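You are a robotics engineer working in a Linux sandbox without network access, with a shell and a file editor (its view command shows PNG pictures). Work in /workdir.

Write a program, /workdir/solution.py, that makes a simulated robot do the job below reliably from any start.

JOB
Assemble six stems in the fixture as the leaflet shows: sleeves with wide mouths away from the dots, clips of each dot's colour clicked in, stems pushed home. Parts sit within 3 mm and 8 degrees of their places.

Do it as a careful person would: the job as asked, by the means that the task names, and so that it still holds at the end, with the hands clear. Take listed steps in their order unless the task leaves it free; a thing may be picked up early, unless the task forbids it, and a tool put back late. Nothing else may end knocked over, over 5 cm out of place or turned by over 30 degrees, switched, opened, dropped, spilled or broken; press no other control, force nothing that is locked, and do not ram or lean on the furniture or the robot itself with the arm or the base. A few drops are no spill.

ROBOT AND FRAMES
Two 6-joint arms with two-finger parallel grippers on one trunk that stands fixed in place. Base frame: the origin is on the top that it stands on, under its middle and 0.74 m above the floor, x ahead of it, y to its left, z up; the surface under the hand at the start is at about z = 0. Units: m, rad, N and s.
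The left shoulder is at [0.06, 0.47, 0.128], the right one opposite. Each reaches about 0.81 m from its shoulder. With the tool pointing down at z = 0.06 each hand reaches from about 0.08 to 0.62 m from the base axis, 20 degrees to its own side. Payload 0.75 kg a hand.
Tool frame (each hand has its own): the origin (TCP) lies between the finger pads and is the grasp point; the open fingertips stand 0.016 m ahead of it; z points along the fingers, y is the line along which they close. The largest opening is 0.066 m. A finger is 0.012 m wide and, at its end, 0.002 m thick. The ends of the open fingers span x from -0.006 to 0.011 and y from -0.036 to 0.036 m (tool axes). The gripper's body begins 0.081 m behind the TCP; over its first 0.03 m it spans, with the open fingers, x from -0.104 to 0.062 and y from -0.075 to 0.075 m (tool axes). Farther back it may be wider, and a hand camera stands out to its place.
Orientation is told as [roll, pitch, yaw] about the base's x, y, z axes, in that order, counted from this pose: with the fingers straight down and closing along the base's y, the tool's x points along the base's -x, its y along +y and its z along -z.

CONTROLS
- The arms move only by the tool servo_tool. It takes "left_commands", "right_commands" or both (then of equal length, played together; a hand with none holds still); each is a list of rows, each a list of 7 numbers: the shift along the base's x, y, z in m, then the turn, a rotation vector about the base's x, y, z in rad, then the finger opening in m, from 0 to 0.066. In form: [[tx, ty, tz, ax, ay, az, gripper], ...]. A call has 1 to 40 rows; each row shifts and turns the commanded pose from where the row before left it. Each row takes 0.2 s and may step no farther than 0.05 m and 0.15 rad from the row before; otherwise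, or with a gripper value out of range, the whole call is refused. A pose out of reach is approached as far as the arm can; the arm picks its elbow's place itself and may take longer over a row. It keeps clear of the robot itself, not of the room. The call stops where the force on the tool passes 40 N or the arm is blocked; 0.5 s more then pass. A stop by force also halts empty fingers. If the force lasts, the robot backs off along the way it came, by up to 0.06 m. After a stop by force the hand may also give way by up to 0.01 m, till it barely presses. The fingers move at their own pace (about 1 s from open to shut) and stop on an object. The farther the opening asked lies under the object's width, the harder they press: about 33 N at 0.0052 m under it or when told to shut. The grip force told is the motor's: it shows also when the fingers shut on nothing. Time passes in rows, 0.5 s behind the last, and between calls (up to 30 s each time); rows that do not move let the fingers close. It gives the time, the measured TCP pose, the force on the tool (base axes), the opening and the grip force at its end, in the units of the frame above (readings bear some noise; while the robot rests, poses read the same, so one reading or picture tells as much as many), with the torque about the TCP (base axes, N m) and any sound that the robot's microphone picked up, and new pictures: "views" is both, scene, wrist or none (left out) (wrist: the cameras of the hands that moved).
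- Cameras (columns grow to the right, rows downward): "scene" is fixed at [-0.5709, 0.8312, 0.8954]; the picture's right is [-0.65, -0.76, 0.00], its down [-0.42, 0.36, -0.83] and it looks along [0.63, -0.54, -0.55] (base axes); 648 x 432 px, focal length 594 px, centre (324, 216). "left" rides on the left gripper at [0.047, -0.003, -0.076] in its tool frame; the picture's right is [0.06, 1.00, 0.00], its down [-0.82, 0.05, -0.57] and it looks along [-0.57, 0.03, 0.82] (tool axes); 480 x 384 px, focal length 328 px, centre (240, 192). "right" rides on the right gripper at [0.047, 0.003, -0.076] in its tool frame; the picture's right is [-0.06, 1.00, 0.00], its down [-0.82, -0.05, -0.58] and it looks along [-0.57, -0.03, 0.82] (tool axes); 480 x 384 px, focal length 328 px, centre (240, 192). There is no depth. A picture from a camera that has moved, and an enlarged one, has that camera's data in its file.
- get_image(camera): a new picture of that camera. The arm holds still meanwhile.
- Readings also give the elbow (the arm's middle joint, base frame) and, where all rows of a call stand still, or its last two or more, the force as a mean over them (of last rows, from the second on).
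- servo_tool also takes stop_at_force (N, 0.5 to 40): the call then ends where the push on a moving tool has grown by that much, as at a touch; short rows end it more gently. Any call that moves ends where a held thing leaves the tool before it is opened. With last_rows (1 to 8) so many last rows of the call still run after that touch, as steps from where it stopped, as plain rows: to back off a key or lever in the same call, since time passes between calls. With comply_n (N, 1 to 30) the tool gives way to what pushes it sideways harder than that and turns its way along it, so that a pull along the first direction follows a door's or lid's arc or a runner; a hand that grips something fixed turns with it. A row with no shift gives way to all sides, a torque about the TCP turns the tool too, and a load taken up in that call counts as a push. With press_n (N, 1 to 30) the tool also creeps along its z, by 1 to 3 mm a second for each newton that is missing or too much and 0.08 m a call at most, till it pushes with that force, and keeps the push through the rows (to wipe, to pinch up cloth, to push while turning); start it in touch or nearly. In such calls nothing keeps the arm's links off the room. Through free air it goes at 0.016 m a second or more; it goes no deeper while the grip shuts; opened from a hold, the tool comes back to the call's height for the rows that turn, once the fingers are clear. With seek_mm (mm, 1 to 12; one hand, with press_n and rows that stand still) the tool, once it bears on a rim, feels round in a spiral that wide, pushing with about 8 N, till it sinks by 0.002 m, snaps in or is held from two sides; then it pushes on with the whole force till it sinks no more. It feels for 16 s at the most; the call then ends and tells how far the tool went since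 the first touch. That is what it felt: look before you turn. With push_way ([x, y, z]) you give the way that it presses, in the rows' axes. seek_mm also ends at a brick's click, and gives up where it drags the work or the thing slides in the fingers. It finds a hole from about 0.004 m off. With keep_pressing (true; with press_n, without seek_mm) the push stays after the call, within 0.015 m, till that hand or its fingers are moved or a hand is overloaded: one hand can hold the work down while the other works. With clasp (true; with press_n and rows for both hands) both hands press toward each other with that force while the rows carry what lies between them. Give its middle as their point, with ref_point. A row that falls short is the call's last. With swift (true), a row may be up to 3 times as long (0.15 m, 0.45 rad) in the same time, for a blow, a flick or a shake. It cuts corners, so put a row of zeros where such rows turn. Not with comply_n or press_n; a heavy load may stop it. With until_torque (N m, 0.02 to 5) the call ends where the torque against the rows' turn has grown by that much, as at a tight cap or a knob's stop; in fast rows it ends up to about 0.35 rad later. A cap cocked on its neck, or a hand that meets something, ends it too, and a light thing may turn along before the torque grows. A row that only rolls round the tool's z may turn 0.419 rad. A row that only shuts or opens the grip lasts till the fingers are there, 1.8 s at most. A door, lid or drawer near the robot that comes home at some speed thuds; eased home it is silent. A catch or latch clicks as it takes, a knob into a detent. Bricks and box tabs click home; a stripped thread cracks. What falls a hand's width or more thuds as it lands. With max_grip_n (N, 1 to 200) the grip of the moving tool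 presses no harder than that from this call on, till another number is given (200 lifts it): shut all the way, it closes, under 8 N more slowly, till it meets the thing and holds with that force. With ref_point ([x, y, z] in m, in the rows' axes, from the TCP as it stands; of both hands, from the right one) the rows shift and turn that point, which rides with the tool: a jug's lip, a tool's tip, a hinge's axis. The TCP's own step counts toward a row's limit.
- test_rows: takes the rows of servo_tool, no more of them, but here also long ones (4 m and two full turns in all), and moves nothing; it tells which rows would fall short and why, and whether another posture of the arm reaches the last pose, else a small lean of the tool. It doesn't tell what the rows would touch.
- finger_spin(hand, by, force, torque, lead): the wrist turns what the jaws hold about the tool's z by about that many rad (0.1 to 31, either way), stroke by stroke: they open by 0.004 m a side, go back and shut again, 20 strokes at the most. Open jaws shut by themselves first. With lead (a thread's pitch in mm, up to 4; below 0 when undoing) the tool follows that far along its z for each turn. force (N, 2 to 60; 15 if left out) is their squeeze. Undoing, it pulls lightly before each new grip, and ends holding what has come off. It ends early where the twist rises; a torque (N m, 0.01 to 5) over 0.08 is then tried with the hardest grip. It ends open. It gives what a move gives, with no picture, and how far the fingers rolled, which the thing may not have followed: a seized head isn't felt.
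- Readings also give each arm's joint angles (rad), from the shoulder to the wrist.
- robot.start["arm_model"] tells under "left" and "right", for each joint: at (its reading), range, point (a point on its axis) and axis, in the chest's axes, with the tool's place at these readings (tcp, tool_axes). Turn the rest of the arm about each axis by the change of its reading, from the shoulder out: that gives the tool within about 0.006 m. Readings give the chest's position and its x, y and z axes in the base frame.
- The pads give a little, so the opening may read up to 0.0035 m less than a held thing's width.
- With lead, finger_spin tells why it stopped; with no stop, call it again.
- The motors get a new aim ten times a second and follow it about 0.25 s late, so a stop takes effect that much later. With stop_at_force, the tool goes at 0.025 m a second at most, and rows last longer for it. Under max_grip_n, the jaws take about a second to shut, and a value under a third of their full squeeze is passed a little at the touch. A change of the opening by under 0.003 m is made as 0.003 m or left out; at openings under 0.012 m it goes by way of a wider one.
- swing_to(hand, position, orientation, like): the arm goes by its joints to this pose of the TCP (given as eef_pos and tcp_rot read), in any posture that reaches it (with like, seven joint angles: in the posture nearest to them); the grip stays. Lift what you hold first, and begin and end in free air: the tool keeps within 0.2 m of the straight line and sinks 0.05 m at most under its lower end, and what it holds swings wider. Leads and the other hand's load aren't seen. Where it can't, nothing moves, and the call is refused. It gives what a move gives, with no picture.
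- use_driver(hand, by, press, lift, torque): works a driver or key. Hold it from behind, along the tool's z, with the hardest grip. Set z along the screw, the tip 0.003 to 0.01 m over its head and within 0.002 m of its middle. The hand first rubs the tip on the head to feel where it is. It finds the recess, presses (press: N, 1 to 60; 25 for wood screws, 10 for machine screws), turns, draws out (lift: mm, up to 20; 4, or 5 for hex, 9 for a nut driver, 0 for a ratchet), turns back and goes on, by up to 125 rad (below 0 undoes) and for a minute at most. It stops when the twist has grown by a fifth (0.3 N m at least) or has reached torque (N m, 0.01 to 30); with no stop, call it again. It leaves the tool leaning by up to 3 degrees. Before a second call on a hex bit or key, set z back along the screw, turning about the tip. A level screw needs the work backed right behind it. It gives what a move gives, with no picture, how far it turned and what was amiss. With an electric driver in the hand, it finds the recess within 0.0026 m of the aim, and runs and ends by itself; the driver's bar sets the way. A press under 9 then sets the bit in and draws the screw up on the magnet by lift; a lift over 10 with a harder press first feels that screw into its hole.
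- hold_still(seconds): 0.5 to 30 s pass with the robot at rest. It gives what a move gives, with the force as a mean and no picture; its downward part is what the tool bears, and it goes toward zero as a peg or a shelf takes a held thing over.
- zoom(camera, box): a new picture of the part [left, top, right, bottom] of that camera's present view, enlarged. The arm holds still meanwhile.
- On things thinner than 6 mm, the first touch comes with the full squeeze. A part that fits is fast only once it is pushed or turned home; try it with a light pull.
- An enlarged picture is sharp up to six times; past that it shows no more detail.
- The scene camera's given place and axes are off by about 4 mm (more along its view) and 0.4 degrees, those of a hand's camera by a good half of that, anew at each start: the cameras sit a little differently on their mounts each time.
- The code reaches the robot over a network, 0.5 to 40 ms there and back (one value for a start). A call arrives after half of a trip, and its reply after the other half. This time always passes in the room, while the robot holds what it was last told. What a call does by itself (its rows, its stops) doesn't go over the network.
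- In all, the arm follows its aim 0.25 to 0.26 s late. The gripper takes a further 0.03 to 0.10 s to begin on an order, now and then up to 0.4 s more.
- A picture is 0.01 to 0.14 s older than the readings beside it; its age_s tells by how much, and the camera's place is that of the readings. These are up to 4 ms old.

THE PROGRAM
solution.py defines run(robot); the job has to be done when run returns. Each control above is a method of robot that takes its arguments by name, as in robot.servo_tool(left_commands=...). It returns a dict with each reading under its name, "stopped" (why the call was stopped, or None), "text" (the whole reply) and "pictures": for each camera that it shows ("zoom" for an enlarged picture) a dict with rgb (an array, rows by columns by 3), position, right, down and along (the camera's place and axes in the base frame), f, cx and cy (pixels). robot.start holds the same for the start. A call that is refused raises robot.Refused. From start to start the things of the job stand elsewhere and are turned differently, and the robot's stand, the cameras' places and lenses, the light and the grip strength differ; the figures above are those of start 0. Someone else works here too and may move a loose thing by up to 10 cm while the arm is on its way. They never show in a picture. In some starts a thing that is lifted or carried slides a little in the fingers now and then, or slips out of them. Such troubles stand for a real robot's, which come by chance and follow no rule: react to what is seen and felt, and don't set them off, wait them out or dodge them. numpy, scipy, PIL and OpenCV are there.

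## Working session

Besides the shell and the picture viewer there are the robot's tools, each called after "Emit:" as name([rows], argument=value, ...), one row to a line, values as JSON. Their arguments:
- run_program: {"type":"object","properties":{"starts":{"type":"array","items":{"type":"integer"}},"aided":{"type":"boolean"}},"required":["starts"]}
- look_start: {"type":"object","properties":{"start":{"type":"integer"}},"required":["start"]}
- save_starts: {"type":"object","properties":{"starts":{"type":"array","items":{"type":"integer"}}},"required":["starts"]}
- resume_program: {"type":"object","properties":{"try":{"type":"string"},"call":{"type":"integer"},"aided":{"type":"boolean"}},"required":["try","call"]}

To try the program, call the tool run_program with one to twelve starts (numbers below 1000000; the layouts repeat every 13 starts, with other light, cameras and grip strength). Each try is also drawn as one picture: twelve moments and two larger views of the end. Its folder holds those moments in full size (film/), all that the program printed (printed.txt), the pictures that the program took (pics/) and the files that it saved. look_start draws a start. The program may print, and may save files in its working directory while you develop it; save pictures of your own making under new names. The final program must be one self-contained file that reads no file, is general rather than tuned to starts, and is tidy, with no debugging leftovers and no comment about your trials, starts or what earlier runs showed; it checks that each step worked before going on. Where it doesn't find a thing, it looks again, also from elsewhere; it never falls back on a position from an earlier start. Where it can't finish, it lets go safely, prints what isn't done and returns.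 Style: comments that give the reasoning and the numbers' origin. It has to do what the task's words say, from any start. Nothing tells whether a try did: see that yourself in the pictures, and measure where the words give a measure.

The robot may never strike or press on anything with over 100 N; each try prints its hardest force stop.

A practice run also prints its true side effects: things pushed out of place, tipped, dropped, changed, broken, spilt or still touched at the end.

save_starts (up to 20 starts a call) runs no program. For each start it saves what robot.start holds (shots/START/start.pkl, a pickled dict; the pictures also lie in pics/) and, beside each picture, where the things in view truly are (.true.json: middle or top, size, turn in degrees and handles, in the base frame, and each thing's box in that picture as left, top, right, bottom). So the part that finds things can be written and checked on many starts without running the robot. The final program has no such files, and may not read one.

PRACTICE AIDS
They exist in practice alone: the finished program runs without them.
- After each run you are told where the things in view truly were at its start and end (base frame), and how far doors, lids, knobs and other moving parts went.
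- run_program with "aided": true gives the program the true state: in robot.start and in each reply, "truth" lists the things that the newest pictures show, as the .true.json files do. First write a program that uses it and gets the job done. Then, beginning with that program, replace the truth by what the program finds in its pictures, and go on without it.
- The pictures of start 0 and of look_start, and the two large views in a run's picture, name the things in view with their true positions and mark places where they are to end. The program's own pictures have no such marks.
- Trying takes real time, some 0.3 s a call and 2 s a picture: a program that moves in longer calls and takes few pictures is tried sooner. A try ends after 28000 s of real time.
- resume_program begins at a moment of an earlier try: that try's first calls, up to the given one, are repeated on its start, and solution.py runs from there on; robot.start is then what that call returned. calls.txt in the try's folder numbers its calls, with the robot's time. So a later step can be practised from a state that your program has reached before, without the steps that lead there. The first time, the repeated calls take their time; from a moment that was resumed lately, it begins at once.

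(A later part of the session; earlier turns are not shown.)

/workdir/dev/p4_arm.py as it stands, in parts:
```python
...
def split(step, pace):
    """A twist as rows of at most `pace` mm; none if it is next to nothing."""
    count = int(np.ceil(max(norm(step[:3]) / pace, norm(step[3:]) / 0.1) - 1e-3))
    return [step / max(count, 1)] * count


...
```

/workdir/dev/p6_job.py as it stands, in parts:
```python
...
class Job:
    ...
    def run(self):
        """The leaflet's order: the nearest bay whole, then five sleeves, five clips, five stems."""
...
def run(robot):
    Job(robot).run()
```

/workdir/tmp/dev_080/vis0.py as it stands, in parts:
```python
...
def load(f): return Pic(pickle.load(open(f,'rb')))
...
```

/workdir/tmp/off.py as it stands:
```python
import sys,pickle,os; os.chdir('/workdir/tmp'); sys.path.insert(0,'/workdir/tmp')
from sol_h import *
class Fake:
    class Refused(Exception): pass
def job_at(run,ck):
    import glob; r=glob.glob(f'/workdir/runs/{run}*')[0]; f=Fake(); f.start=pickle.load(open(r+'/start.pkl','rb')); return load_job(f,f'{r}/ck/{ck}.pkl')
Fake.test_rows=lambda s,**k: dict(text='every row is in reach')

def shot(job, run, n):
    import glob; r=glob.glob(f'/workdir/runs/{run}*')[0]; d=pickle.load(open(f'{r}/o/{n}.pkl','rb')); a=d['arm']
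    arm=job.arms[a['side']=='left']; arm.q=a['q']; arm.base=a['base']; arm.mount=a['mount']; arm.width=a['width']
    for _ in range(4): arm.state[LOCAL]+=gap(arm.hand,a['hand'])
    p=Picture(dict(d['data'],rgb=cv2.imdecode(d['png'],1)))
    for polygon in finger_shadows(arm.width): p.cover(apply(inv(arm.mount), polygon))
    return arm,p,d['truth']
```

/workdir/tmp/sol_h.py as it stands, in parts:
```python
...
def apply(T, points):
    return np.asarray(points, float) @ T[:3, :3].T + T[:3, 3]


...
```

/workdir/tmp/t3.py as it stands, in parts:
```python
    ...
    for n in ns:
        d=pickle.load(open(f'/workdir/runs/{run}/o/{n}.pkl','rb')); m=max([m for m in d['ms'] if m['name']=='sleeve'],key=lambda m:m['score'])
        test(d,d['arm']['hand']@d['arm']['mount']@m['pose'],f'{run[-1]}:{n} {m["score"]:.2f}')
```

```bash
cd /workdir; cat dev/x27.py dev/x26.py; ls runs/080_start312/ck | head -30; sed -n '/^\[679/,/^\[730/p' runs/080_start311/log.txt | grep -v "   match" | cut -c1-200 | head -100; sed -n 2140,2180p runs/080_start311/log.txt | cut -c1-200
```

```text
def drop(robot, job, bay, x, y, yaw, on):
    arm = job.fetch(SLEEVE, [bay.seat, bay.seat @ shift(z=26) @ turn(y=-TILT)])
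    hand = shift(x, y, 92) @ turn(z=yaw * DEG) @ inv(arm.held)
    job.travel(arm, hand); arm.grip(50); arm.go(shift(z=15) @ hand); arm.grip(0)
    arm.go(shift(*on, 15) @ hand)
    log('TRUTH dropped', [t for t in allthings(robot) if 'sle' in t[0]])
    job.recover()
    job.attempt('sleeve', bay)

def main(robot):
    job = load_job(robot, '/workdir/runs/064_start241/ck/sleeve2.pkl')
    for bay, args in zip(job.bays[2:], [(30, -50, -70, (-30, 60)), (60, 10, -120, (-20, 30)), (-20, -40, -60, (70, 40)), (50, -75, -100, (40, 70))]):
        drop(robot, job, bay, *args)
    job.withdraw()
    log('FINAL', allthings(robot))
def main(robot):
    job = load_job(robot, '/workdir/runs/064_start240/ck/stem2.pkl')
    arm = job.busy = job.arms[1]; DBG['calls'] = 662
    part = min((p for p in job.plan.loose if p.kind is STEM), key=lambda p: norm(p.pose[:2, 3] - (-26, 295)))
    job.plan.loose.remove(part)
    arm.take(part, inv(grasp_pose(-50, 0, -12, 4)), Grasp(0, None, 26, True))
    arm.origin = hand_pose(-24, 360, 90); arm.opening = 0.0
    job.holds['stem'] = job.plan.holds(STEM, [level(job.bays[2].sleeve) @ shift(-198)])
    job.recover()
    while not arm.load: job.pick(*job.choose(STEM))
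    job.put_down(arm, job.holds['stem'])
    T = job.plan.loose[-1].pose; log('AT', fmt(T))
    def shoot():
        p = arm.picture(); arm.sight(p, ROD, T, spread(3, 3, 1, 1, 1, 1))
    arm.opening = 66.0
    for yaw, d, dist in ((-90, 0, 300), (-30, 20, 300), (0, -30, 300), (30, 0, 380), (90, 30, 300), (-120, -30, 380), (15, 0, 240), (-60, 0, 380), (60, 0, 300), (120, 0, 300), (0, 40, 300)):
        h = job.plan.viewpoint(arm, T[:3, 3] + (d, d, 0), dist, yaws=[yaw])
        if h is not None: job.travel(arm, h); shoot()
    for end in (0, 180):
        for spot, pitch in ((-50, -12), (-30, -6), (-12, 0)):
            h = raised(T @ turn(z=end * DEG) @ grasp_pose(spot, 0, pitch, 4), 90)
            if job.plan.cost(arm, [h]) < np.inf: job.travel(arm, h); shoot()
    arm.go(shift(z=5) @ arm.hand)
check0.pkl
check1.pkl
check2.pkl
check3.pkl
check4.pkl
check5.pkl
clip0.pkl
clip1.pkl
clip2.pkl
clip3.pkl
clip4.pkl
clip5.pkl
sleeve0.pkl
sleeve1.pkl
sleeve2.pkl
sleeve3.pkl
sleeve4.pkl
sleeve5.pkl
stem0.pkl
stem1.pkl
stem2.pkl
stem3.pkl
stem4.pkl
stem5.pkl
[679 1036s]   l 6 [ 3.5 31.  -3.9] g0  -> [341.1 233.7  53.4] F [5.2, -4.0, -1.9] w7.9 
[679 1036s]   go (-24.0,234.3,37.1|-0.1,-13.0,-89.7) off [-0.1 -2.3  1.2]
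[679 1036s] MISHAP the stem is stuck
[680 1037s]   l 5 [ 4.8  9.8 55.2] g0  -> [341.3 244.6 105.3] F [0.4, -1.1, -4.6] w7.9 
[680 1037s]   go (-23.9,244.1,90.0|-0.4,-13.0,-89.8) off [-0.5 -1.7  0.4]
[681 1039s]   l 6 [-73.1  58.4  -4.4] g0  -> [271.  300.7 110.2] F [4.3, -3.7, -0.2] w7.9 
[681 1039s]   go (-94.2,298.3,90.0|-0.1,-13.0,-90.2) off [-0.7 -0.8  5.2]
[682 1041s]   l 7 [ -0.5 -18.5 -81.4] g0  -> [272.2 285.8  29.9] F [0.8, 0.0, 2.4] w7.9 
[682 1041s]   go (-94.3,281.8,18.2|-0.1,-13.0,-90.2) off [ 1.2  2.3 -3.5]
[683 1042s]   l 4 [-1.4 -6.9 -7.5] g0  -> [270.7 280.8  24.4] F [0.8, 0.1, 2.4] w7.9 
[683 1042s]   go (-94.3,277.3,7.2|-0.1,-13.0,-90.2) off [-0.1  1.8  2. ]
[684 1044s]   l 3 [ 0.1 -2.  -7. ] g0  -> [270.4 279.2  16.9] F [-0.6, 1.7, 5.5] w7.9 
[684 1044s]   go (-94.3,277.3,2.2|-0.1,-13.0,-90.2) off [-0.4  0.4 -0.5]
[685 1045s]   l 3 [ 0.2 -0.7 -2.4] g0  -> [270.5 279.   16.7] F [-3.5, 4.8, 13.3] w7.9 
[685 1045s]   go (-94.3,277.3,-0.8|-0.1,-13.0,-90.2) off [-0.3  0.2  2.3]
[686 1045s]   l 1 [ 2.4 -1.   6. ] g0  -> [270.4 278.5  17.1] F [-3.6, 3.2, 1.4] w7.9 
[687 1046s]   l 1 [ 0.3 -0.3  0.5] g0  -> [270.4 277.8  18.1] F [-3.1, 3.0, -0.4] w7.9 
[688 1047s]   l 1 [0. 0. 0.] g26 {'max_grip_n': 200} -> [272.  277.1  18. ] F [1.4, -0.1, -0.9] w25.9 
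[689 1049s]   l 5 [ 5.   4.6 34.1] g26  -> [273.1 281.4  46.9] F [0.3, 0.1, -4.9] w25.9 
[689 1049s]   go (-93.0,282.4,32.0|-0.0,-13.1,-90.4) off [ 0.8 -3.2 -0.2]
[690 1050s]   l 5 [ 0.6 14.9 57.9] g26  -> [276.8 294.7 105.9] F [0.3, -0.1, -4.0] w25.9 
[690 1050s]   go (-92.1,293.2,90.0|0.2,-13.5,-91.1) off [ 3.1 -1.6  1. ]
[691 1053s]   l 10 [  63.  -217.9   -7.2] g26  -> [345.1  79.9  98. ] F [-5.8, 7.6, -1.1] w25.9 
[691 1053s]   go (-23.9,75.2,90.0|-0.0,-20.0,-89.8) off [ 4.1  1.6 -5.9]
[692 1055s]   l 4 [  0.9 -29.    5.8] g66  -> [342.9  53.3 101.9] F [-4.5, 6.8, -1.5] w65.9 
[692 1055s]   go (-19.3,47.4,90.0|-0.3,-19.2,-89.7) off [-2.7  2.7 -2. ]
[693 1055s]   located (0.0,0.0,0.0|0.0,0.0,0.0) score 0.75 hand (-22.1,50.1,87.9|-0.1,-19.3,-90.0)
[693 1055s]   located (-26.6,-1.9,45.5|-3.2,5.8,-85.5) score 0.47 hand (-22.1,50.1,87.9|-0.1,-19.3,-90.0)
[693 1055s] MISHAP the sleeve does not sit in its cradle
[694 1058s]   l 3 [ 0.4  0.3 14.2] g66  -> [343.4  53.4 104. ] F [1.1, 0.7, -4.0] w65.9 
[694 1058s]   go (-22.1,50.8,90.0|-0.1,-19.3,-90.0) off [ 0.4 -0.6 -0. ]
[694 1058s]  CHOSE ('sleeve', '(-26.6,-1.9,45.5|-3.2,5.8,-85.5)', 'right', 0.0, '(0.1,0.0,-5.3|0.0,-8.0,180.0)', 'square')
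[695 1063s]   l 18 [ 63.5 381.  102.9] g66  -> [404.2 424.1 223.8] F [-6.4, 0.1, -3.7] w65.9 
[695 1063s]   go (33.0,426.3,200.1|-0.0,-0.1,-0.5) off [ 1.9 -5.5  8.1]
[696 1067s]   r 18 [ -52.2  417.2 -137.8] g66  -> [344.9 -20.4  99.7] F [-6.7, -8.5, -0.7] w65.9 
[696 1067s]   go (-23.2,-13.4,90.0|3.2,-13.8,94.0) off [-1.7 -0.2 -8.5]
[697 1067s]   located (-27.0,-0.1,48.4|-0.1,5.7,-86.5) score 0.65 hand (-24.9,-13.6,81.0|4.4,-13.8,93.8)
[698 1088s]   r 4 [-3.3  4.6 -1.8] g66  -> [341.9 -15.5  88. ] F [1.3, 2.0, -3.4] w65.9 
[698 1088s]   go (-26.5,-6.7,72.2|0.1,-13.7,93.5) off [-0.5 -1.8 -2.2]
[699 1088s]   located (-26.9,-0.3,48.3|2.5,5.7,-86.9) score 0.60 hand (-27.0,-8.5,70.0|0.4,-13.3,93.8)
[700 1089s]   r 3 [ -0.7   4.5 -12.1] g42  -> [342.2 -10.8  76.6] F [7.3, 9.8, -1.2] w42.1 
[700 1089s]   go (-27.2,-3.6,58.5|-2.6,-13.7,93.5) off [1.1 0.2 0.8]
[701 1090s]   r 3 [ -1.9   0.8 -20.4] g42  -> [341.2  -8.9  70.5] F [1.3, -0.5, 2.5] w42.1 
[701 1090s]   go (-27.0,-2.0,51.7|-2.6,-13.7,93.5) off [-0.2  0.5  1.5]
[702 1091s]   r 3 [  0.5   1.8 -10.2] g42  -> [341.5  -7.4  57.3] F [-1.2, -1.6, 1.8] w42.1 
[702 1091s]   go (-26.7,0.2,43.0|-2.6,-13.7,93.5) off [-0.2 -0.3 -3. ]
[703 1093s]   r 3 [ 2.9  4.4 20.8] g42  -> [342.   -5.3  63.3] F [0.3, -0.4, -2.8] w42.1 
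[703 1093s]   go (-26.7,0.2,43.0|-2.5,-13.5,93.5) off [0.2 1.8 3. ]
[704 1094s]   r 3 [ -3.6  -6.7 -21.1] g42  -> [340.9  -7.6  59.2] F [0.6, 0.6, 2.9] w42.1 
[704 1094s]   go (-26.7,0.2,43.0|-2.2,-13.2,93.4) off [-0.9 -0.6 -1.2]
[705 1095s]   r 3 [1.6 1.5 1.3] g42  -> [341.   -7.2  55.9] F [-1.3, -1.6, 0.4] w42.1 
[705 1095s]   go (-26.7,0.2,43.0|-2.3,-13.5,93.5) off [-0.8 -0.2 -4.5]
[706 1096s]   r 3 [ 3.5  4.4 22. ] g42  -> [342.7  -5.   61.7] F [0.1, 0.1, -4.3] w42.1 
[706 1096s]   go (-26.7,0.2,43.0|-2.2,-13.2,93.4) off [0.9 2.1 1.4]
[707 1097s]   r 1 [0. 0. 0.] g0 {'max_grip_n': 200} -> [344.1  -4.5  70.4] F [-1.0, -2.5, 0.8] w16.6 
[708 1098s]   r 1 [0. 0. 0.] g42 {'max_grip_n': 200} -> [344.3  -4.6  71.6] F [-3.4, -5.9, -2.3] w41.4 
[708 1098s] MISHAP the fingers did not close on the sleeve
[709 1100s]   r 4 [  3.2 -10.5  46.2] g42  -> [345.3 -13.  110.8] F [0.1, 0.1, -3.7] w41.4 
[709 1100s]   go (-25.4,-6.1,90.0|-3.1,-13.9,94.0) off [2.5 0.6 3.6]
[709 1100s]  CHOSE ('sleeve', '(-26.9,-0.3,48.3|2.5,5.7,-86.9)', 'right', 0.5, '(-1.4,0.0,-4.6|0.0,16.0,0.0)', 'square')
[710 1106s]   r 26 [ -7.1 -20.  -11.7] g66  -> [339.9 -30.8 104.4] F [6.2, 8.1, -0.7] w65.5 
[710 1106s]   go (-27.9,-16.9,90.0|2.7,21.7,-86.1) off [-1.1 -0.3 -0.8]
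[711 1106s]   located (-23.4,0.5,45.3|1.6,1.0,-89.8) score 0.66 hand (-29.1,-17.2,89.7|-0.3,17.9,-86.0)
[712 1122s]   r 4 [  0.9  11.7 -33.1] g66  -> [343.4 -22.5  84. ] F [2.3, 0.5, 3.1] w65.5 
[712 1122s]   go (-24.1,-6.8,69.4|1.7,17.0,-89.4) off [-0.8 -2.   0.1]
[713 1122s]   located (-23.5,0.3,44.1|1.4,0.5,-90.1) score 0.69 hand (-24.9,-8.8,69.7|1.8,17.1,-89.4)
[714 1124s]   r 4 [ 3.8  9.6 -9.5] g42  -> [346.9 -17.1  69.6] F [-5.7, -8.5, -0.3] w41.4 
[714 1124s]   go (-23.7,-2.8,54.8|1.5,16.5,-89.7) off [ 2.4 -0.7  0.2]
[715 1125s]   r 3 [ -5.2  -0.7 -12.1] g42  -> [342.4 -14.6  60.2] F [-1.6, -2.0, 1.7] w41.4 
[715 1125s]   go (-23.6,-0.8,48.1|1.5,16.5,-89.7) off [-2.5 -0.2 -2.6]
[716 1126s]   r 3 [ 2.8 -0.1 -0.2] g42  -> [344.3 -13.3  59.9] F [-1.2, -1.8, 0.7] w41.4 
[716 1126s]   go (-23.6,-0.8,45.5|1.8,16.2,-89.8) off [-0.5  1.2 -0.2]
[717 1127s]   r 3 [ 2.7  5.1 -2.1] g42  -> [345.7 -12.1  55.2] F [-5.1, -7.7, 0.1] w41.4 
[717 1127s]   go (-23.3,1.7,39.5|1.5,16.5,-89.7) off [ 0.7 -0.2  1.2]
[718 1128s]   r 1 [0. 0. 0.] g0 {'max_grip_n': 200} -> [345.2 -11.1  54.7] F [-2.7, -4.7, 2.3] w28.1 
[719 1129s]   r 4 [ 0.2  1.  28.9] g0  -> [344.9 -10.5  68.4] F [-0.1, -1.1, -3.9] w28.1 
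[719 1129s]   go (-23.1,2.6,56.2|1.6,16.6,-90.1) off [-0.4  0.6 -2.5]
[720 1131s]   r 5 [ -0.4 -22.2  31. ] g0  -> [343.  -26.6 106. ] F [6.1, 8.8, -1.0] w28.1 
[720 1131s]   go (-24.6,-13.2,90.0|1.5,16.5,-89.7) off [-0.6  0.3  1.4]
[721 1133s]   r 6 [-1.2 58.  -8.5] g0  -> [345.2  27.1 105.6] F [-7.8, -13.8, -2.3] w28.1 
[721 1133s]   go (-26.2,39.5,88.4|0.0,10.1,-90.0) off [2.  0.9 0.5]
[722 1133s]   held (1.1,0.0,4.4|-0.0,-16.1,0.0) -> (1.0,0.2,3.8|-1.6,-16.1,0.5)
[722 1133s]   located (0.0,0.0,0.0|0.0,0.0,0.0) score 0.79 hand (-24.1,40.5,88.7|0.1,9.9,-89.8)
[723 1135s]   r 5 [  2.  -51.7 -14.5] g0  -> [346.4 -21.1  82.6] F [7.2, 11.5, -0.5] w28.1 
[723 1135s]   go (-24.6,-8.4,65.9|1.5,10.1,-90.0) off [2.5 0.  0.3]
[724 1137s]   r 4 [ -6.6   4.9 -22. ] g0  -> [343.2 -19.   74. ] F [2.0, 0.9, 1.8] w28.1 
[724 1137s]   go (-24.6,-4.9,56.9|1.5,10.1,-90.0) off [-0.8 -1.3  0.8]
[725 1138s]   r 5 [ 3.3  8.4 -2.6] g0  -> [344.7 -14.5  66.6] F [-6.5, -9.1, -0.7] w28.1 
[725 1138s]   go (-24.6,-1.4,49.9|1.5,10.1,-90.0) off [ 0.7 -0.3  0.3]
[726 1140s]   r 4 [-0.6  5.8 -6.2] g0  -> [345.1 -10.5  62. ] F [-7.4, -13.9, 0.8] w28.1 
[726 1140s]   go (-24.6,4.1,43.9|1.5,10.1,-90.0) off [ 1.  -1.9  1.6]
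[727 1140s]   r 1 [-3.4  0.9 -6. ] g0  -> [345.4 -10.5  58.7] F [-4.6, -11.6, 2.0] w28.1 
[727 1140s]   lean [-0.  2. -4.] (-23.4,2.1,42.0|1.1,9.5,-90.0)
[728 1141s]   r 1 [-3.4  0.9 -6. ] g0  -> [345.2 -10.6  56.1] F [-1.6, -9.1, 7.4] w28.1 
[728 1141s]   lean [-0.  2. -4.] (-23.6,2.0,39.4|1.0,9.4,-90.1)
[729 1142s]   r 1 [ 9.  -4.9 12.4] g0  -> [345.6 -10.2  59. ] F [-3.4, -6.8, -1.6] w28.1 
[730 1143s]   r 1 [0. 0. 0.] g42 {'max_grip_n': 200} -> [345.7  -8.7  59.4] F [-1.8, -0.9, -0.7] w42.1 
[664 1012s]   l 1 [-0.9  0.1  4.3] g26  -> [503.3 428.4  17. ] F [-0.1, 0.8, -1.3] w25.9 
[664 1012s]   felt (137.3,428.0,1.8|-0.0,-12.1,-6.3)
[665 1014s]   l 1 [0. 0. 0.] g0 {'max_grip_n': 200} -> [501.3 428.4  16.9] F [-3.8, 1.0, -0.3] w7.9 
[666 1015s]   l 4 [ 2.1  0.1 28. ] g0  -> [501.1 428.9  34.7] F [1.1, 0.2, -4.4] w7.9 
[666 1015s]   go (135.2,428.0,17.7|0.0,-11.6,-6.3) off [-0.2  0.2  1.8]
[667 1017s]   l 7 [-20.2   2.2  70.8] g0  -> [482.8 430.5 105.2] F [0.1, -0.3, -3.2] w7.9 
[667 1017s]   go (115.6,429.4,90.0|-0.0,-12.0,-6.3) off [ 1.1 -0.5 -0.1]
[668 1021s]   l 16 [-138.5 -365.9    5.7] g0  -> [348.2  66.5 120.3] F [-5.0, 6.6, -1.5] w7.9 
[668 1021s]   go (-19.7,65.7,107.6|0.0,-11.6,-90.1) off [ 1.6 -0.8 -1.6]
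[669 1021s]    match stem pic669 score 0.74 n 146 d [ 3.8 -0.7  0.7  0.   1.6 -0.3] wh 0.64 m 77.3 0.79s
[669 1021s]    match stem pic669 score 0.62 n 147 d [ 3.2 -0.1 -2.   0.1  0.4 -0.1] wh 0.65 m 55.3 0.69s
[669 1021s]   held (47.2,-0.0,-5.1|-0.0,11.4,-0.0) -> (51.1,-0.7,-5.2|-0.0,12.9,-0.3)
[669 1021s]    match fix pic669 score 0.73 n 303 d [-0.2 -0.   0.3 -0.   0.   0. ] wh 0.45 m 163 0.56s
[669 1021s]   located (0.0,0.0,0.0|0.0,0.0,0.0) score 0.73 hand (-17.8,64.9,105.7|-1.4,-11.8,-90.0)
[670 1024s]   l 8 [ -4.2 194.2 -21.5] g0  -> [347.4 259.1  98.8] F [5.2, -3.6, -1.0] w7.9 
[670 1024s]   go (-22.7,254.2,77.5|-0.0,-12.9,-89.8) off [4.9 2.4 6.6]
[671 1026s]   l 6 [ -7.1 -19.8 -53.6] g0  -> [340.  239.1  51.8] F [0.3, -0.2, 2.6] w7.9 
[671 1026s]   go (-22.7,239.2,37.5|-0.0,-12.9,-89.8) off [-2.3 -1.8 -0.6]
[672 1027s]   l 3 [  5.7 -12.3   4. ] g0  -> [341.5 231.5  51.6] F [-4.2, 5.3, 0.5] w7.9 
[672 1027s]   go (-22.7,227.2,37.5|-0.0,-12.9,-89.8) off [-0.8  2.6 -0.7]
[673 1027s]    match stem pic673 score 0.76 n 147 d [-0.3 -0.6 -0.4  0.1  1.  -0.1] wh 0.65 m 84.5 0.28s
[673 1027s]    match stem pic673 score 0.76 n 146 d [-0.6 -0.6 -0.2 -0.2  1.1 -0.1] wh 0.65 m 84.1 0.31s
[673 1027s]   held (51.2,-0.0,-4.4|-0.0,11.9,-0.0) -> (50.8,-0.6,-4.7|0.0,13.0,-0.1)
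[673 1027s]    match fix pic673 score 0.67 n 123 d [ 0.5 -0.2  0.2  0.   0.   0.1] wh 0.19 m 55.1 0.92s
[673 1027s]   located (0.0,0.0,0.0|0.0,0.0,0.0) score 0.67 hand (-23.9,230.0,36.5|-0.2,-13.0,-90.0)
[673 1027s]    match sleeve pic673 score 0.57 n 205 d [ 0.1 -0.3  0.2 -0.3  0.1  0.3] wh 0.85 m 65.4 0.12s
[673 1027s]   located (-23.7,0.2,43.0|-0.3,-0.9,-89.8) score 0.57 hand (-23.8,230.0,36.4|-0.2,-13.0,-90.0)
[674 1029s]   l 3 [ -0.2 -11.3   0.8] g0  -> [340.8 220.5  52. ] F [-4.7, 4.5, -0.9] w7.9 
[674 1029s]   go (-24.0,218.8,37.1|-0.1,-13.0,-89.7) off [-0.5  0.3 -0.3]
[675 1030s]   l 2 [ 0.5 -7.3  0.3] g0  -> [341.3 213.9  52.7] F [-4.0, 4.5, 0.1] w7.9 
[675 1030s]   go (-23.9,211.8,37.1|-0.1,-13.0,-89.7) off [0.  0.8 0.4]
[676 1031s]   l 3 [-0.2 -8.1 -0.4] g0  -> [343.5 209.2  51.9] F [-4.8, 7.8, 0.7] w7.9 
[676 1031s]   go (-23.9,204.8,37.1|-0.1,-13.0,-89.7) off [ 2.2  3.  -0.4]
[677 1032s]   l 4 [ -2.4 -10.9   0.3] g0  -> [344.6 208.7  49.2] F [-4.8, 13.8, -1.1] w7.9 
[677 1032s]   go (-23.9,196.8,37.1|-0.1,-13.0,-89.7) off [ 3.1 10.7 -3.1]
[678 1034s]   l 4 [-3.3 15.7  7.5] g0  -> [337.  205.7  55.9] F [5.2, -4.1, -1.9] w7.9 
[678 1034s]   go (-24.0,219.3,37.1|-0.1,-13.0,-89.7) off [ -4.  -15.4   3.7]
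[679 1036s]   l 6 [ 3.5 31.  -3.9] g0  -> [341.1 233.7  53.4] F [5.2, -4.0, -1.9] w7.9 
[679 1036s]   go (-24.0,234.3,37.1|-0.1,-13.0,-89.7) off [-0.1 -2.3  1.2]
[679 1036s] MISHAP the stem is stuck
[680 1037s]   l 5 [ 4.8  9.8 55.2] g0  -> [341.3 244.6 105.3] F [0.4, -1.1, -4.6] w7.9 
```

```bash
cd /workdir; python3 - <<'E'
import pickle, cv2, numpy as np
d = pickle.load(open('runs/080_start311/o/673.pkl', 'rb'))
im = cv2.imdecode(d['png'], 1)[..., ::-1]
ov = cv2.imread('runs/080_start311/o/673.jpg')
a = cv2.resize(cv2.convertScaleAbs(im, alpha=1.35), None, fx=2, fy=2, interpolation=cv2.INTER_CUBIC)
cv2.imwrite('tmp/a.png', np.hstack([a, ov]))
E
```

```text
(no output)
```

View /workdir/tmp/a.png

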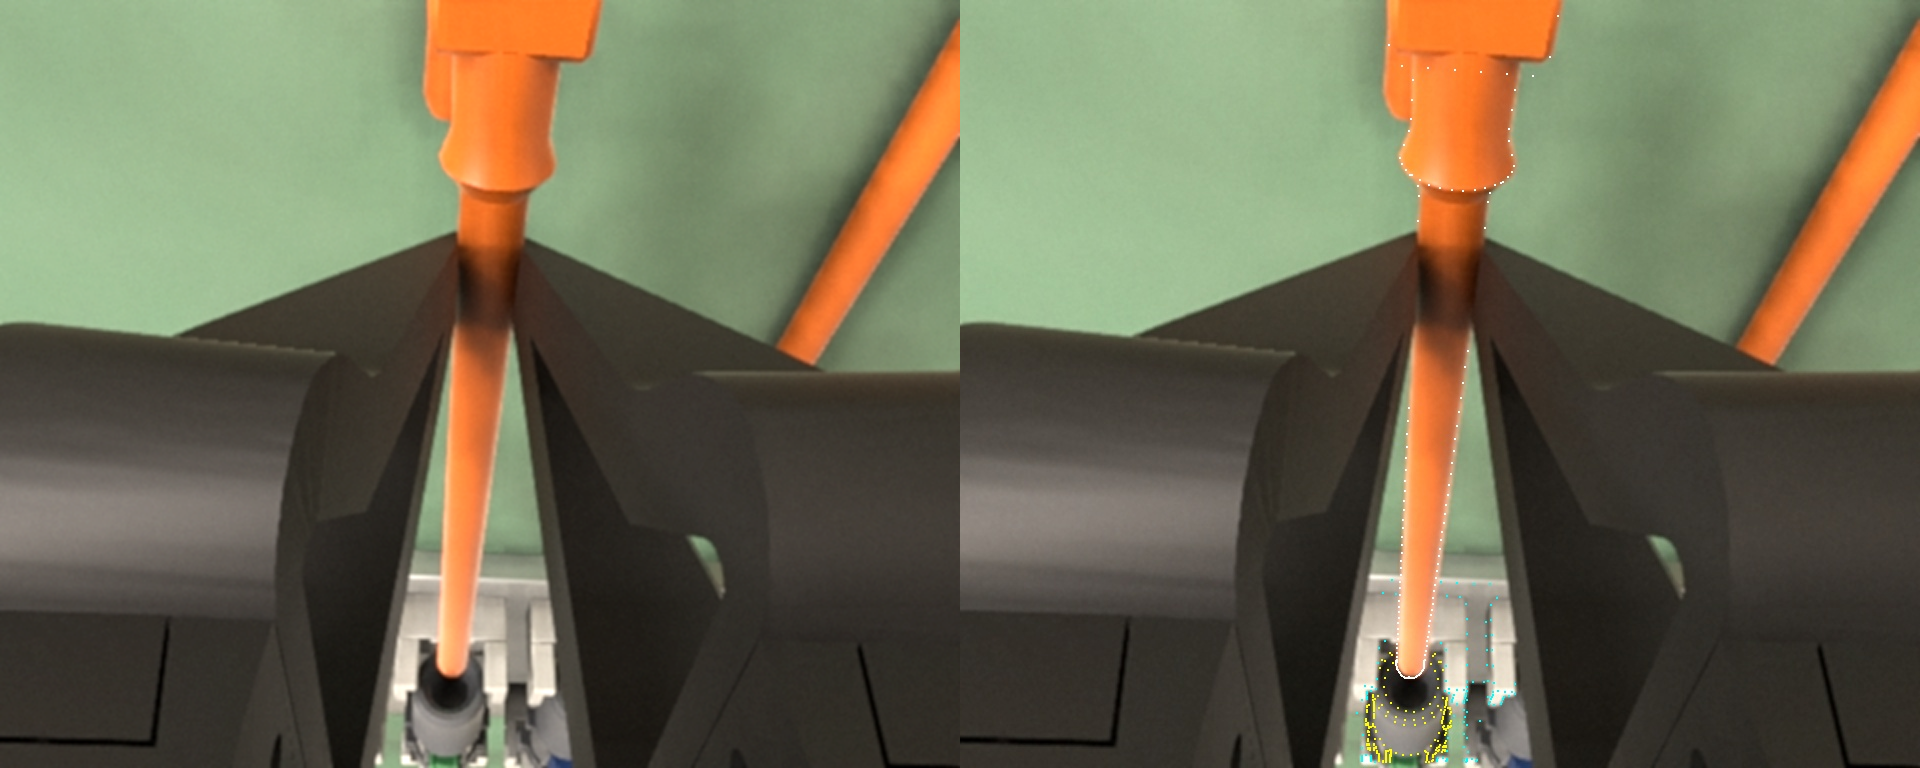

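```bash
cd /workdir; cat > tmp/tipz.py <<'E'
from off import *
import sys, re
def crop(run, n):
    d = pickle.load(open(f'/workdir/runs/{run}/o/{n}.pkl', 'rb'))
    im = cv2.imdecode(d['png'], 1)[..., ::-1]
    st = [m for m in d['ms'] if m['name'] == 'stem']; m = max(st, key=lambda m: m['merit'])
    sl = [m for m in d['ms'] if m['name'] == 'sleeve'][0]
    f, c = d['data']['f'], np.array([d['data']['cx'], d['data']['cy']]) - 0.5
    pr = lambda P: P[:, :2] / P[:, 2:] * f + c
    tip = pr(apply(m['pose'], [(108, 0, 0)]))[0]
    x0, y0 = int(tip[0]) - 30, int(tip[1]) - 25
    sub = cv2.copyMakeBorder(im, 0, 60, 0, 0, cv2.BORDER_CONSTANT)[y0:y0 + 70, x0:x0 + 60]
    K = 7; big = cv2.resize(cv2.convertScaleAbs(sub, alpha=1.4), None, fx=K, fy=K, interpolation=cv2.INTER_CUBIC)
    a = np.linspace(0, 6.28, 40)
    for T, x, r, col in ((m['pose'], 106, 4.5, (255, 255, 255)), (sl['pose'], -51, 9.5, (0, 255, 255)), (sl['pose'], -49.7, 13.4, (0, 255, 0))):
        for u in pr(apply(T, np.c_[x + 0 * a, r * np.cos(a), r * np.sin(a)])):
            cv2.circle(big, tuple(int(v) for v in (u - (x0, y0) + .5) * K), 1, col, -1)
    cv2.putText(big, f'{run[-3:]}/{n}', (5, 20), 0, 0.6, (255, 255, 255), 2)
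    return big[::-1, ::-1]
ims = [crop(*a.split(':')) for a in sys.argv[1:]]
cv2.imwrite('/workdir/tmp/a.png', np.hstack(ims))
E
grep -n "match stem" runs/080_start311/log.txt | awk '{print $1,$5}' | uniq | tail -22 | tr '\n' ' '; echo; grep -n "stuck" runs/0[67]*/log.txt | cut -c1-100
```

```text
2588:[851 pic851 2589:[851 pic851 2599:[855 pic855 2600:[855 pic855 2662:[882 pic882 2669:[884 pic884 2670:[884 pic884 2674:[886 pic886 2711:[907 pic907 2712:[907 pic907 2716:[909 pic909 2740:[923 pic923 2741:[923 pic923 2751:[927 pic927 2752:[927 pic927 2814:[954 pic954 2826:[956 pic956 2840:[959 pic959 2854:[962 pic962 2868:[965 pic965 2882:[968 pic968 2896:[971 pic971 
runs/060_start223/log.txt:2024:[581 901s] MISHAP the stem is stuck
runs/060_start224/log.txt:2721:[788 1182s] MISHAP the stem is stuck
runs/060_start227/log.txt:2417:[789 1172s] MISHAP the stem is stuck
runs/064_start235/log.txt:2178:[680 1065s] MISHAP the stem is stuck
runs/064_start240/log.txt:2234:[696 1142s] MISHAP the stem is stuck
runs/064_start240/log.txt:2290:[714 1165s] MISHAP the stem is stuck
runs/064_start240/log.txt:2372:[753 1213s] MISHAP the stem is stuck
runs/064_start240/log.txt:2410:[767 1231s] MISHAP the stem is stuck
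runs/079_start311/log.txt:839:[158 288s] MISHAP the stem is stuck
```

```bash
cd /workdir/tmp; sed -n 805,840p ../runs/079_start311/log.txt | cut -c1-170; python3 tipz.py 080_start311:673 080_start311:855 080_start311:927 079_start311:152
```

```text
[147 273s]   l 12 [ -62.6 -326.3   15.6] g0  -> [256.9  78.5 117.9] F [-3.2, 5.4, -1.2] w7.9 
[147 273s]   go (-115.4,74.6,108.3|-0.0,-17.9,-90.7) off [ 6.6  0.4 -5.1]
[148 273s]    match stem pic148 score 0.73 n 147 d [ 3.6  0.  -0.4 -0.1  1.5  0.3] wh 0.65 m 75.3 0.24s
[148 273s]    match stem pic148 score 0.64 n 145 d [ 2.7  0.1 -1.2 -0.2  0.9  0.3] wh 0.64 m 57.6 0.37s
[148 273s]   held (44.4,0.0,-11.8|0.0,19.5,0.0) -> (47.6,0.0,-13.3|0.1,21.0,0.4)
[148 273s]    match fix pic148 score 0.72 n 278 d [ 0.2 -0.4  0.1 -0.1  0.  -0. ] wh 0.29 m 143 0.23s
[148 273s]   located (0.0,0.0,0.0|0.0,0.0,0.0) score 0.72 hand (-109.0,75.1,103.2|0.3,-17.3,-90.3)
[148 273s]    match sleeve pic148 score 0.54 n 41 d [ 0.   0.6 -0.3  0.   0.3 -0. ] wh 0.27 m 11.9 0.07s
[148 273s]   located (-120.1,-0.7,42.9|0.2,-0.3,-90.7) score 0.54 hand (-109.0,75.3,103.3|0.2,-17.3,-90.4)
[149 276s]   l 9 [ -8.9 183.3 -20. ] g0  -> [246.  254.7  98.9] F [3.5, -4.2, 0.1] w7.9 
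[149 276s]   go (-116.6,251.5,79.3|0.1,-21.0,-91.1) off [-2.  -2.3  5.2]
[150 278s]   l 6 [  0.1 -14.7 -49.9] g0  -> [247.3 243.   54. ] F [1.3, -0.2, 2.4] w7.9 
[150 278s]   go (-116.8,236.5,39.3|0.1,-21.0,-91.1) off [0.2 1.8 0.1]
[151 279s]   l 3 [  3.3 -16.6   3.1] g0  -> [245.8 230.4  53.7] F [-2.5, 3.9, 0.2] w7.9 
[151 279s]   go (-116.9,224.5,39.3|0.1,-21.0,-91.1) off [-1.1  1.3 -0.2]
[152 279s]    match stem pic152 score 0.73 n 144 d [-0.3 -0.4 -0.8 -0.1  0.7 -0.1] wh 0.64 m 76.7 0.12s
[152 279s]    match stem pic152 score 0.73 n 144 d [-0.2 -0.4 -0.8 -0.1  0.7 -0.1] wh 0.64 m 76.3 0.12s
[152 279s]   held (48.0,0.0,-12.3|0.0,19.8,0.0) -> (47.5,-0.4,-13.0|-0.2,20.5,-0.1)
[152 279s]    match fix pic152 score 0.67 n 139 d [ 1.1 -0.3  0.8 -0.1 -0.   0.1] wh 0.15 m 62.4 0.24s
[152 279s]   located (0.0,0.0,0.0|0.0,0.0,0.0) score 0.67 hand (-118.7,226.2,38.7|0.1,-20.8,-91.3)
[152 279s]    match sleeve pic152 score 0.59 n 218 d [-0.1  0.5 -0.4 -0.3  0.1  0.3] wh 1.00 m 74.7 0.07s
[152 279s]   located (-119.7,-0.6,42.7|-0.1,-0.3,-90.5) score 0.59 hand (-118.6,226.3,38.7|0.1,-20.9,-91.3)
[153 281s]   l 4 [  1.2 -10.1   0.5] g0  -> [247.5 221.6  54.7] F [-3.0, 4.9, -0.1] w7.9 
[153 281s]   go (-117.4,216.4,39.2|0.2,-20.5,-90.5) off [0.5 1.2 0.5]
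[154 283s]   l 3 [-0.5 -8.3 -0.5] g0  -> [246.8 213.5  53.2] F [-3.5, 3.6, 0.6] w7.9 
[154 283s]   go (-117.5,209.4,39.2|0.2,-20.5,-90.5) off [-0.2  0.2 -1. ]
[155 284s]   l 3 [ 0.1 -7.2  1. ] g0  -> [249.2 209.   54.5] F [-3.0, 9.2, 0.8] w7.9 
[155 284s]   go (-117.6,202.4,39.2|0.2,-20.5,-90.5) off [2.3 2.7 0.3]
[156 285s]   l 4 [ -2.5 -11.   -0.3] g0  -> [248.  208.4  50.3] F [-4.1, 18.5, 0.1] w7.9 
[156 285s]   go (-117.6,194.4,39.2|0.2,-20.5,-90.5) off [ 1.  10.3 -3.9]
[157 286s]   l 4 [-1.7 15.9  6.4] g0  -> [244.7 205.6  61.7] F [3.1, -5.5, -0.9] w7.9 
[157 286s]   go (-117.4,216.7,39.2|0.2,-20.5,-90.5) off [ -2.  -15.4   7.7]
[158 288s]   l 6 [ 1.6 30.6 -7.7] g0  -> [245.9 234.5  53.1] F [3.1, -5.1, -0.9] w7.9 
[158 288s]   go (-117.3,231.7,39.2|0.2,-20.5,-90.5) off [-1.1 -1.4 -1. ]
[158 288s] MISHAP the stem is stuck
[159 290s]   l 4 [ 4.3 10.7 36.8] g0  -> [247.5 247.9  85.4] F [0.4, -0.2, -4.4] w7.9 
```

View /workdir/tmp/a.png

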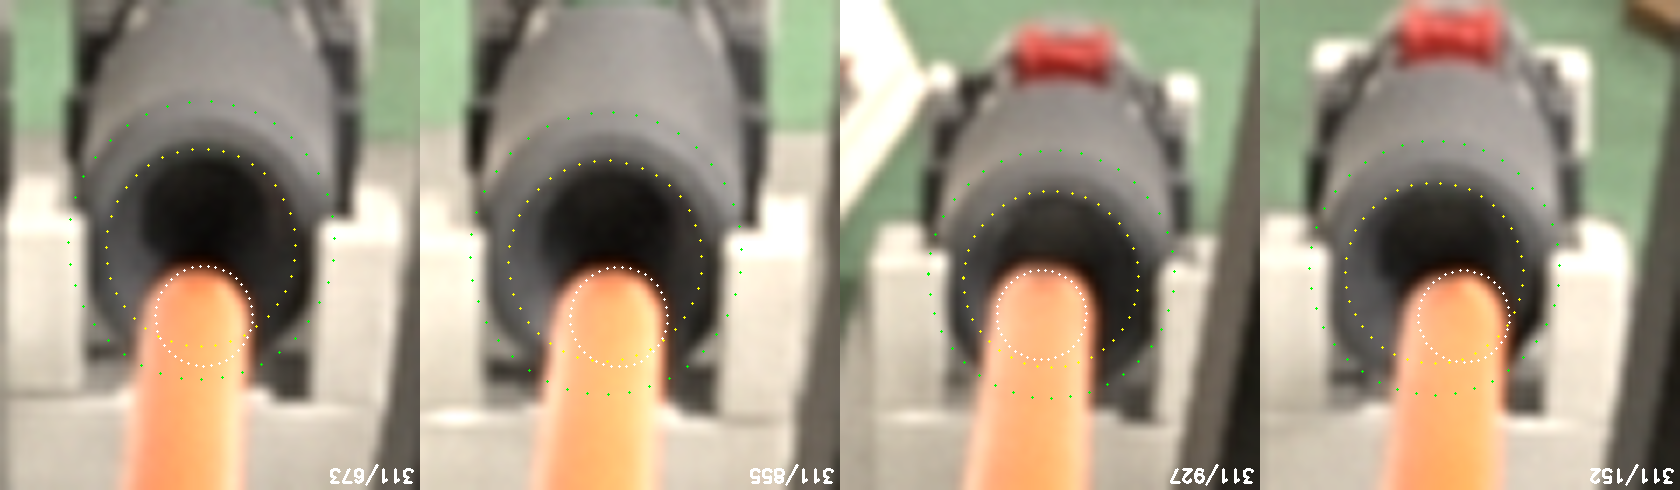

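```bash
cd /workdir; python3 - <<'E'
import pickle, numpy as np
np.set_printoptions(suppress=True, precision=2, linewidth=200)
for run, a, b in (('080_start311', 671, 680), ('079_start311', 150, 159), ('080_start311', 853, 862)):
    f = open(f'runs/{run}/raw.pkl', 'rb'); print(run)
    while True:
        try: n, k, r = pickle.load(f)
        except EOFError: break
        if a <= n <= b:
            print(n, np.array(r['left_eef_pos']) * 1000, np.degrees(r['left_tcp_rot']), r['left_force'], r['left_torque'], round(r['left_gripper_width'] * 1000, 1), np.array(r['left_joint angles'])[[0,1,3,4,5,6]] * 1000, r.get('heard'))
E
```

```text
080_start311
671 [340.  239.1  51.8] [  0.23 -11.17 -90.41] [0.3, -0.2, 2.6] [-0.02, 0.11, -0.06] 7.9 [  602.   113.  2066.   211.   859. -1105.] None
672 [341.5 231.5  51.6] [  0.   -11.23 -90.36] [-4.2, 5.3, 0.5] [0.0, -0.08, -0.13] 7.9 [  616.   131.  2042.   209.   866. -1091.] None
674 [340.8 220.5  52. ] [  0.11 -11.   -89.9 ] [-4.7, 4.5, -0.9] [-0.07, -0.05, -0.03] 7.9 [  646.   147.  2019.   197.   869. -1044.] None
675 [341.3 213.9  52.7] [  0.4  -11.   -90.01] [-4.0, 4.5, 0.1] [0.02, 0.08, -0.08] 7.9 [  661.   155.  2005.   192.   866. -1025.] None
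676 [343.5 209.2  51.9] [  0.4  -11.12 -89.78] [-4.8, 7.8, 0.7] [-0.21, -0.06, -0.06] 7.9 [  668.   169.  1988.   190.   867. -1014.] None
677 [344.6 208.7  49.2] [ -0.29 -10.37 -89.09] [-4.8, 13.8, -1.1] [-0.13, -0.1, -0.11] 7.9 [  668.   185.  1972.   187.   881. -1000.] None
678 [337.  205.7  55.9] [  0.92 -12.61 -90.87] [5.2, -4.1, -1.9] [0.15, 0.07, 0.09] 7.9 [  677.   145.  2009.   216.   852. -1040.] None
679 [341.1 233.7  53.4] [ -0.11 -11.29 -90.13] [5.2, -4.0, -1.9] [-0.07, 0.0, 0.12] 7.9 [  611.   124.  2047.   213.   871. -1091.] None
680 [341.3 244.6 105.3] [  0.   -11.12 -90.24] [0.4, -1.1, -4.6] [-0.03, -0.08, -0.01] 7.9 [  586.    19.  1983.   187.  1040. -1075.] None
079_start311
150 [247.3 243.   54. ] [ -0.29 -19.31 -91.67] [1.3, -0.2, 2.4] [0.05, 0.04, -0.06] 7.9 [  702.  -138.  2398.   410.   714. -1189.] None
151 [245.8 230.4  53.7] [  0.11 -19.42 -91.79] [-2.5, 3.9, 0.2] [0.04, 0.03, -0.06] 7.9 [  747.  -117.  2377.   400.   695. -1141.] None
153 [247.5 221.6  54.7] [  0.17 -19.02 -90.99] [-3.0, 4.9, -0.1] [0.01, 0.07, -0.08] 7.9 [  773.   -99.  2351.   377.   691. -1082.] None
154 [246.8 213.5  53.2] [  0.17 -19.02 -90.93] [-3.5, 3.6, 0.6] [0.02, 0.07, -0.09] 7.9 [  798.   -80.  2335.   372.   681. -1056.] None
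155 [249.2 209.   54.5] [  0.29 -18.62 -90.7 ] [-3.0, 9.2, 0.8] [-0.2, -0.07, -0.06] 7.9 [  806.   -68.  2314.   354.   688. -1030.] None
156 [248.  208.4  50.3] [ -0.29 -17.93 -90.13] [-4.1, 18.5, 0.1] [-0.11, -0.06, -0.01] 7.9 [  813.   -52.  2311.   346.   686. -1007.] None
157 [244.7 205.6  61.7] [  1.49 -20.68 -92.19] [3.1, -5.5, -0.9] [0.1, 0.06, -0.01] 7.9 [  817.  -101.  2334.   382.   670. -1061.] None
158 [245.9 234.5  53.1] [  0.   -19.48 -91.5 ] [3.1, -5.1, -0.9] [0.06, -0.01, 0.04] 7.9 [  733.  -126.  2389.   408.   693. -1159.] None
159 [247.5 247.9  85.4] [  0.11 -19.31 -91.56] [0.4, -0.2, -4.4] [-0.1, -0.04, -0.03] 7.9 [  693.  -223.  2356.   358.   829. -1126.] None
080_start311
853 [443.6 239.8  54.5] [ -0.11 -10.83 -90.13] [0.7, 0.3, 3.1] [0.1, 0.05, 0.04] 7.9 [  466.   363.  1679.   197.  1025. -1204.] None
854 [437.3 224.   53.4] [  0.52 -10.6  -90.87] [-5.7, 4.6, 0.0] [0.0, 0.1, -0.04] 7.9 [  508.   368.  1676.   187.  1009. -1171.] None
856 [437.9 218.4  52.1] [  0.   -10.43 -90.47] [-6.1, 4.1, 0.0] [0.04, -0.1, -0.04] 7.9 [  518.   384.  1656.   185.  1021. -1152.] None
857 [437.3 209.6  52.9] [  0.11 -10.6  -90.47] [-2.9, 2.5, 0.5] [-0.01, 0.07, -0.05] 7.9 [  536.   393.  1639.   185.  1025. -1134.] None
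858 [437.  205.2  52.7] [  0.23 -10.6  -90.47] [-5.5, 3.7, -0.1] [0.01, 0.03, -0.07] 7.9 [  545.   400.  1628.   183.  1025. -1124.] None
859 [437.9 194.4  52.3] [  0.11 -10.43 -89.9 ] [-5.9, 5.1, -0.2] [-0.06, -0.03, -0.06] 7.9 [  565.   419.  1597.   176.  1033. -1087.] None
860 [437.8 180.2  53.1] [  0.4  -10.49 -90.41] [-6.5, 4.8, 0.0] [-0.06, -0.03, -0.02] 7.9 [  592.   438.  1560.   173.  1042. -1066.] None
861 [437.7 164.9  52.7] [  0.29 -10.83 -90.53] [-6.6, 5.0, -1.4] [-0.05, -0.09, -0.07] 7.9 [  618.   464.  1520.   175.  1051. -1040.] None
862 [436.9 149.   53.4] [  0.17 -10.49 -90.3 ] [-6.7, 5.6, 0.0] [-0.06, -0.04, -0.05] 7.9 [ 648.  494. 1468.  162. 1073. -998.] None
```

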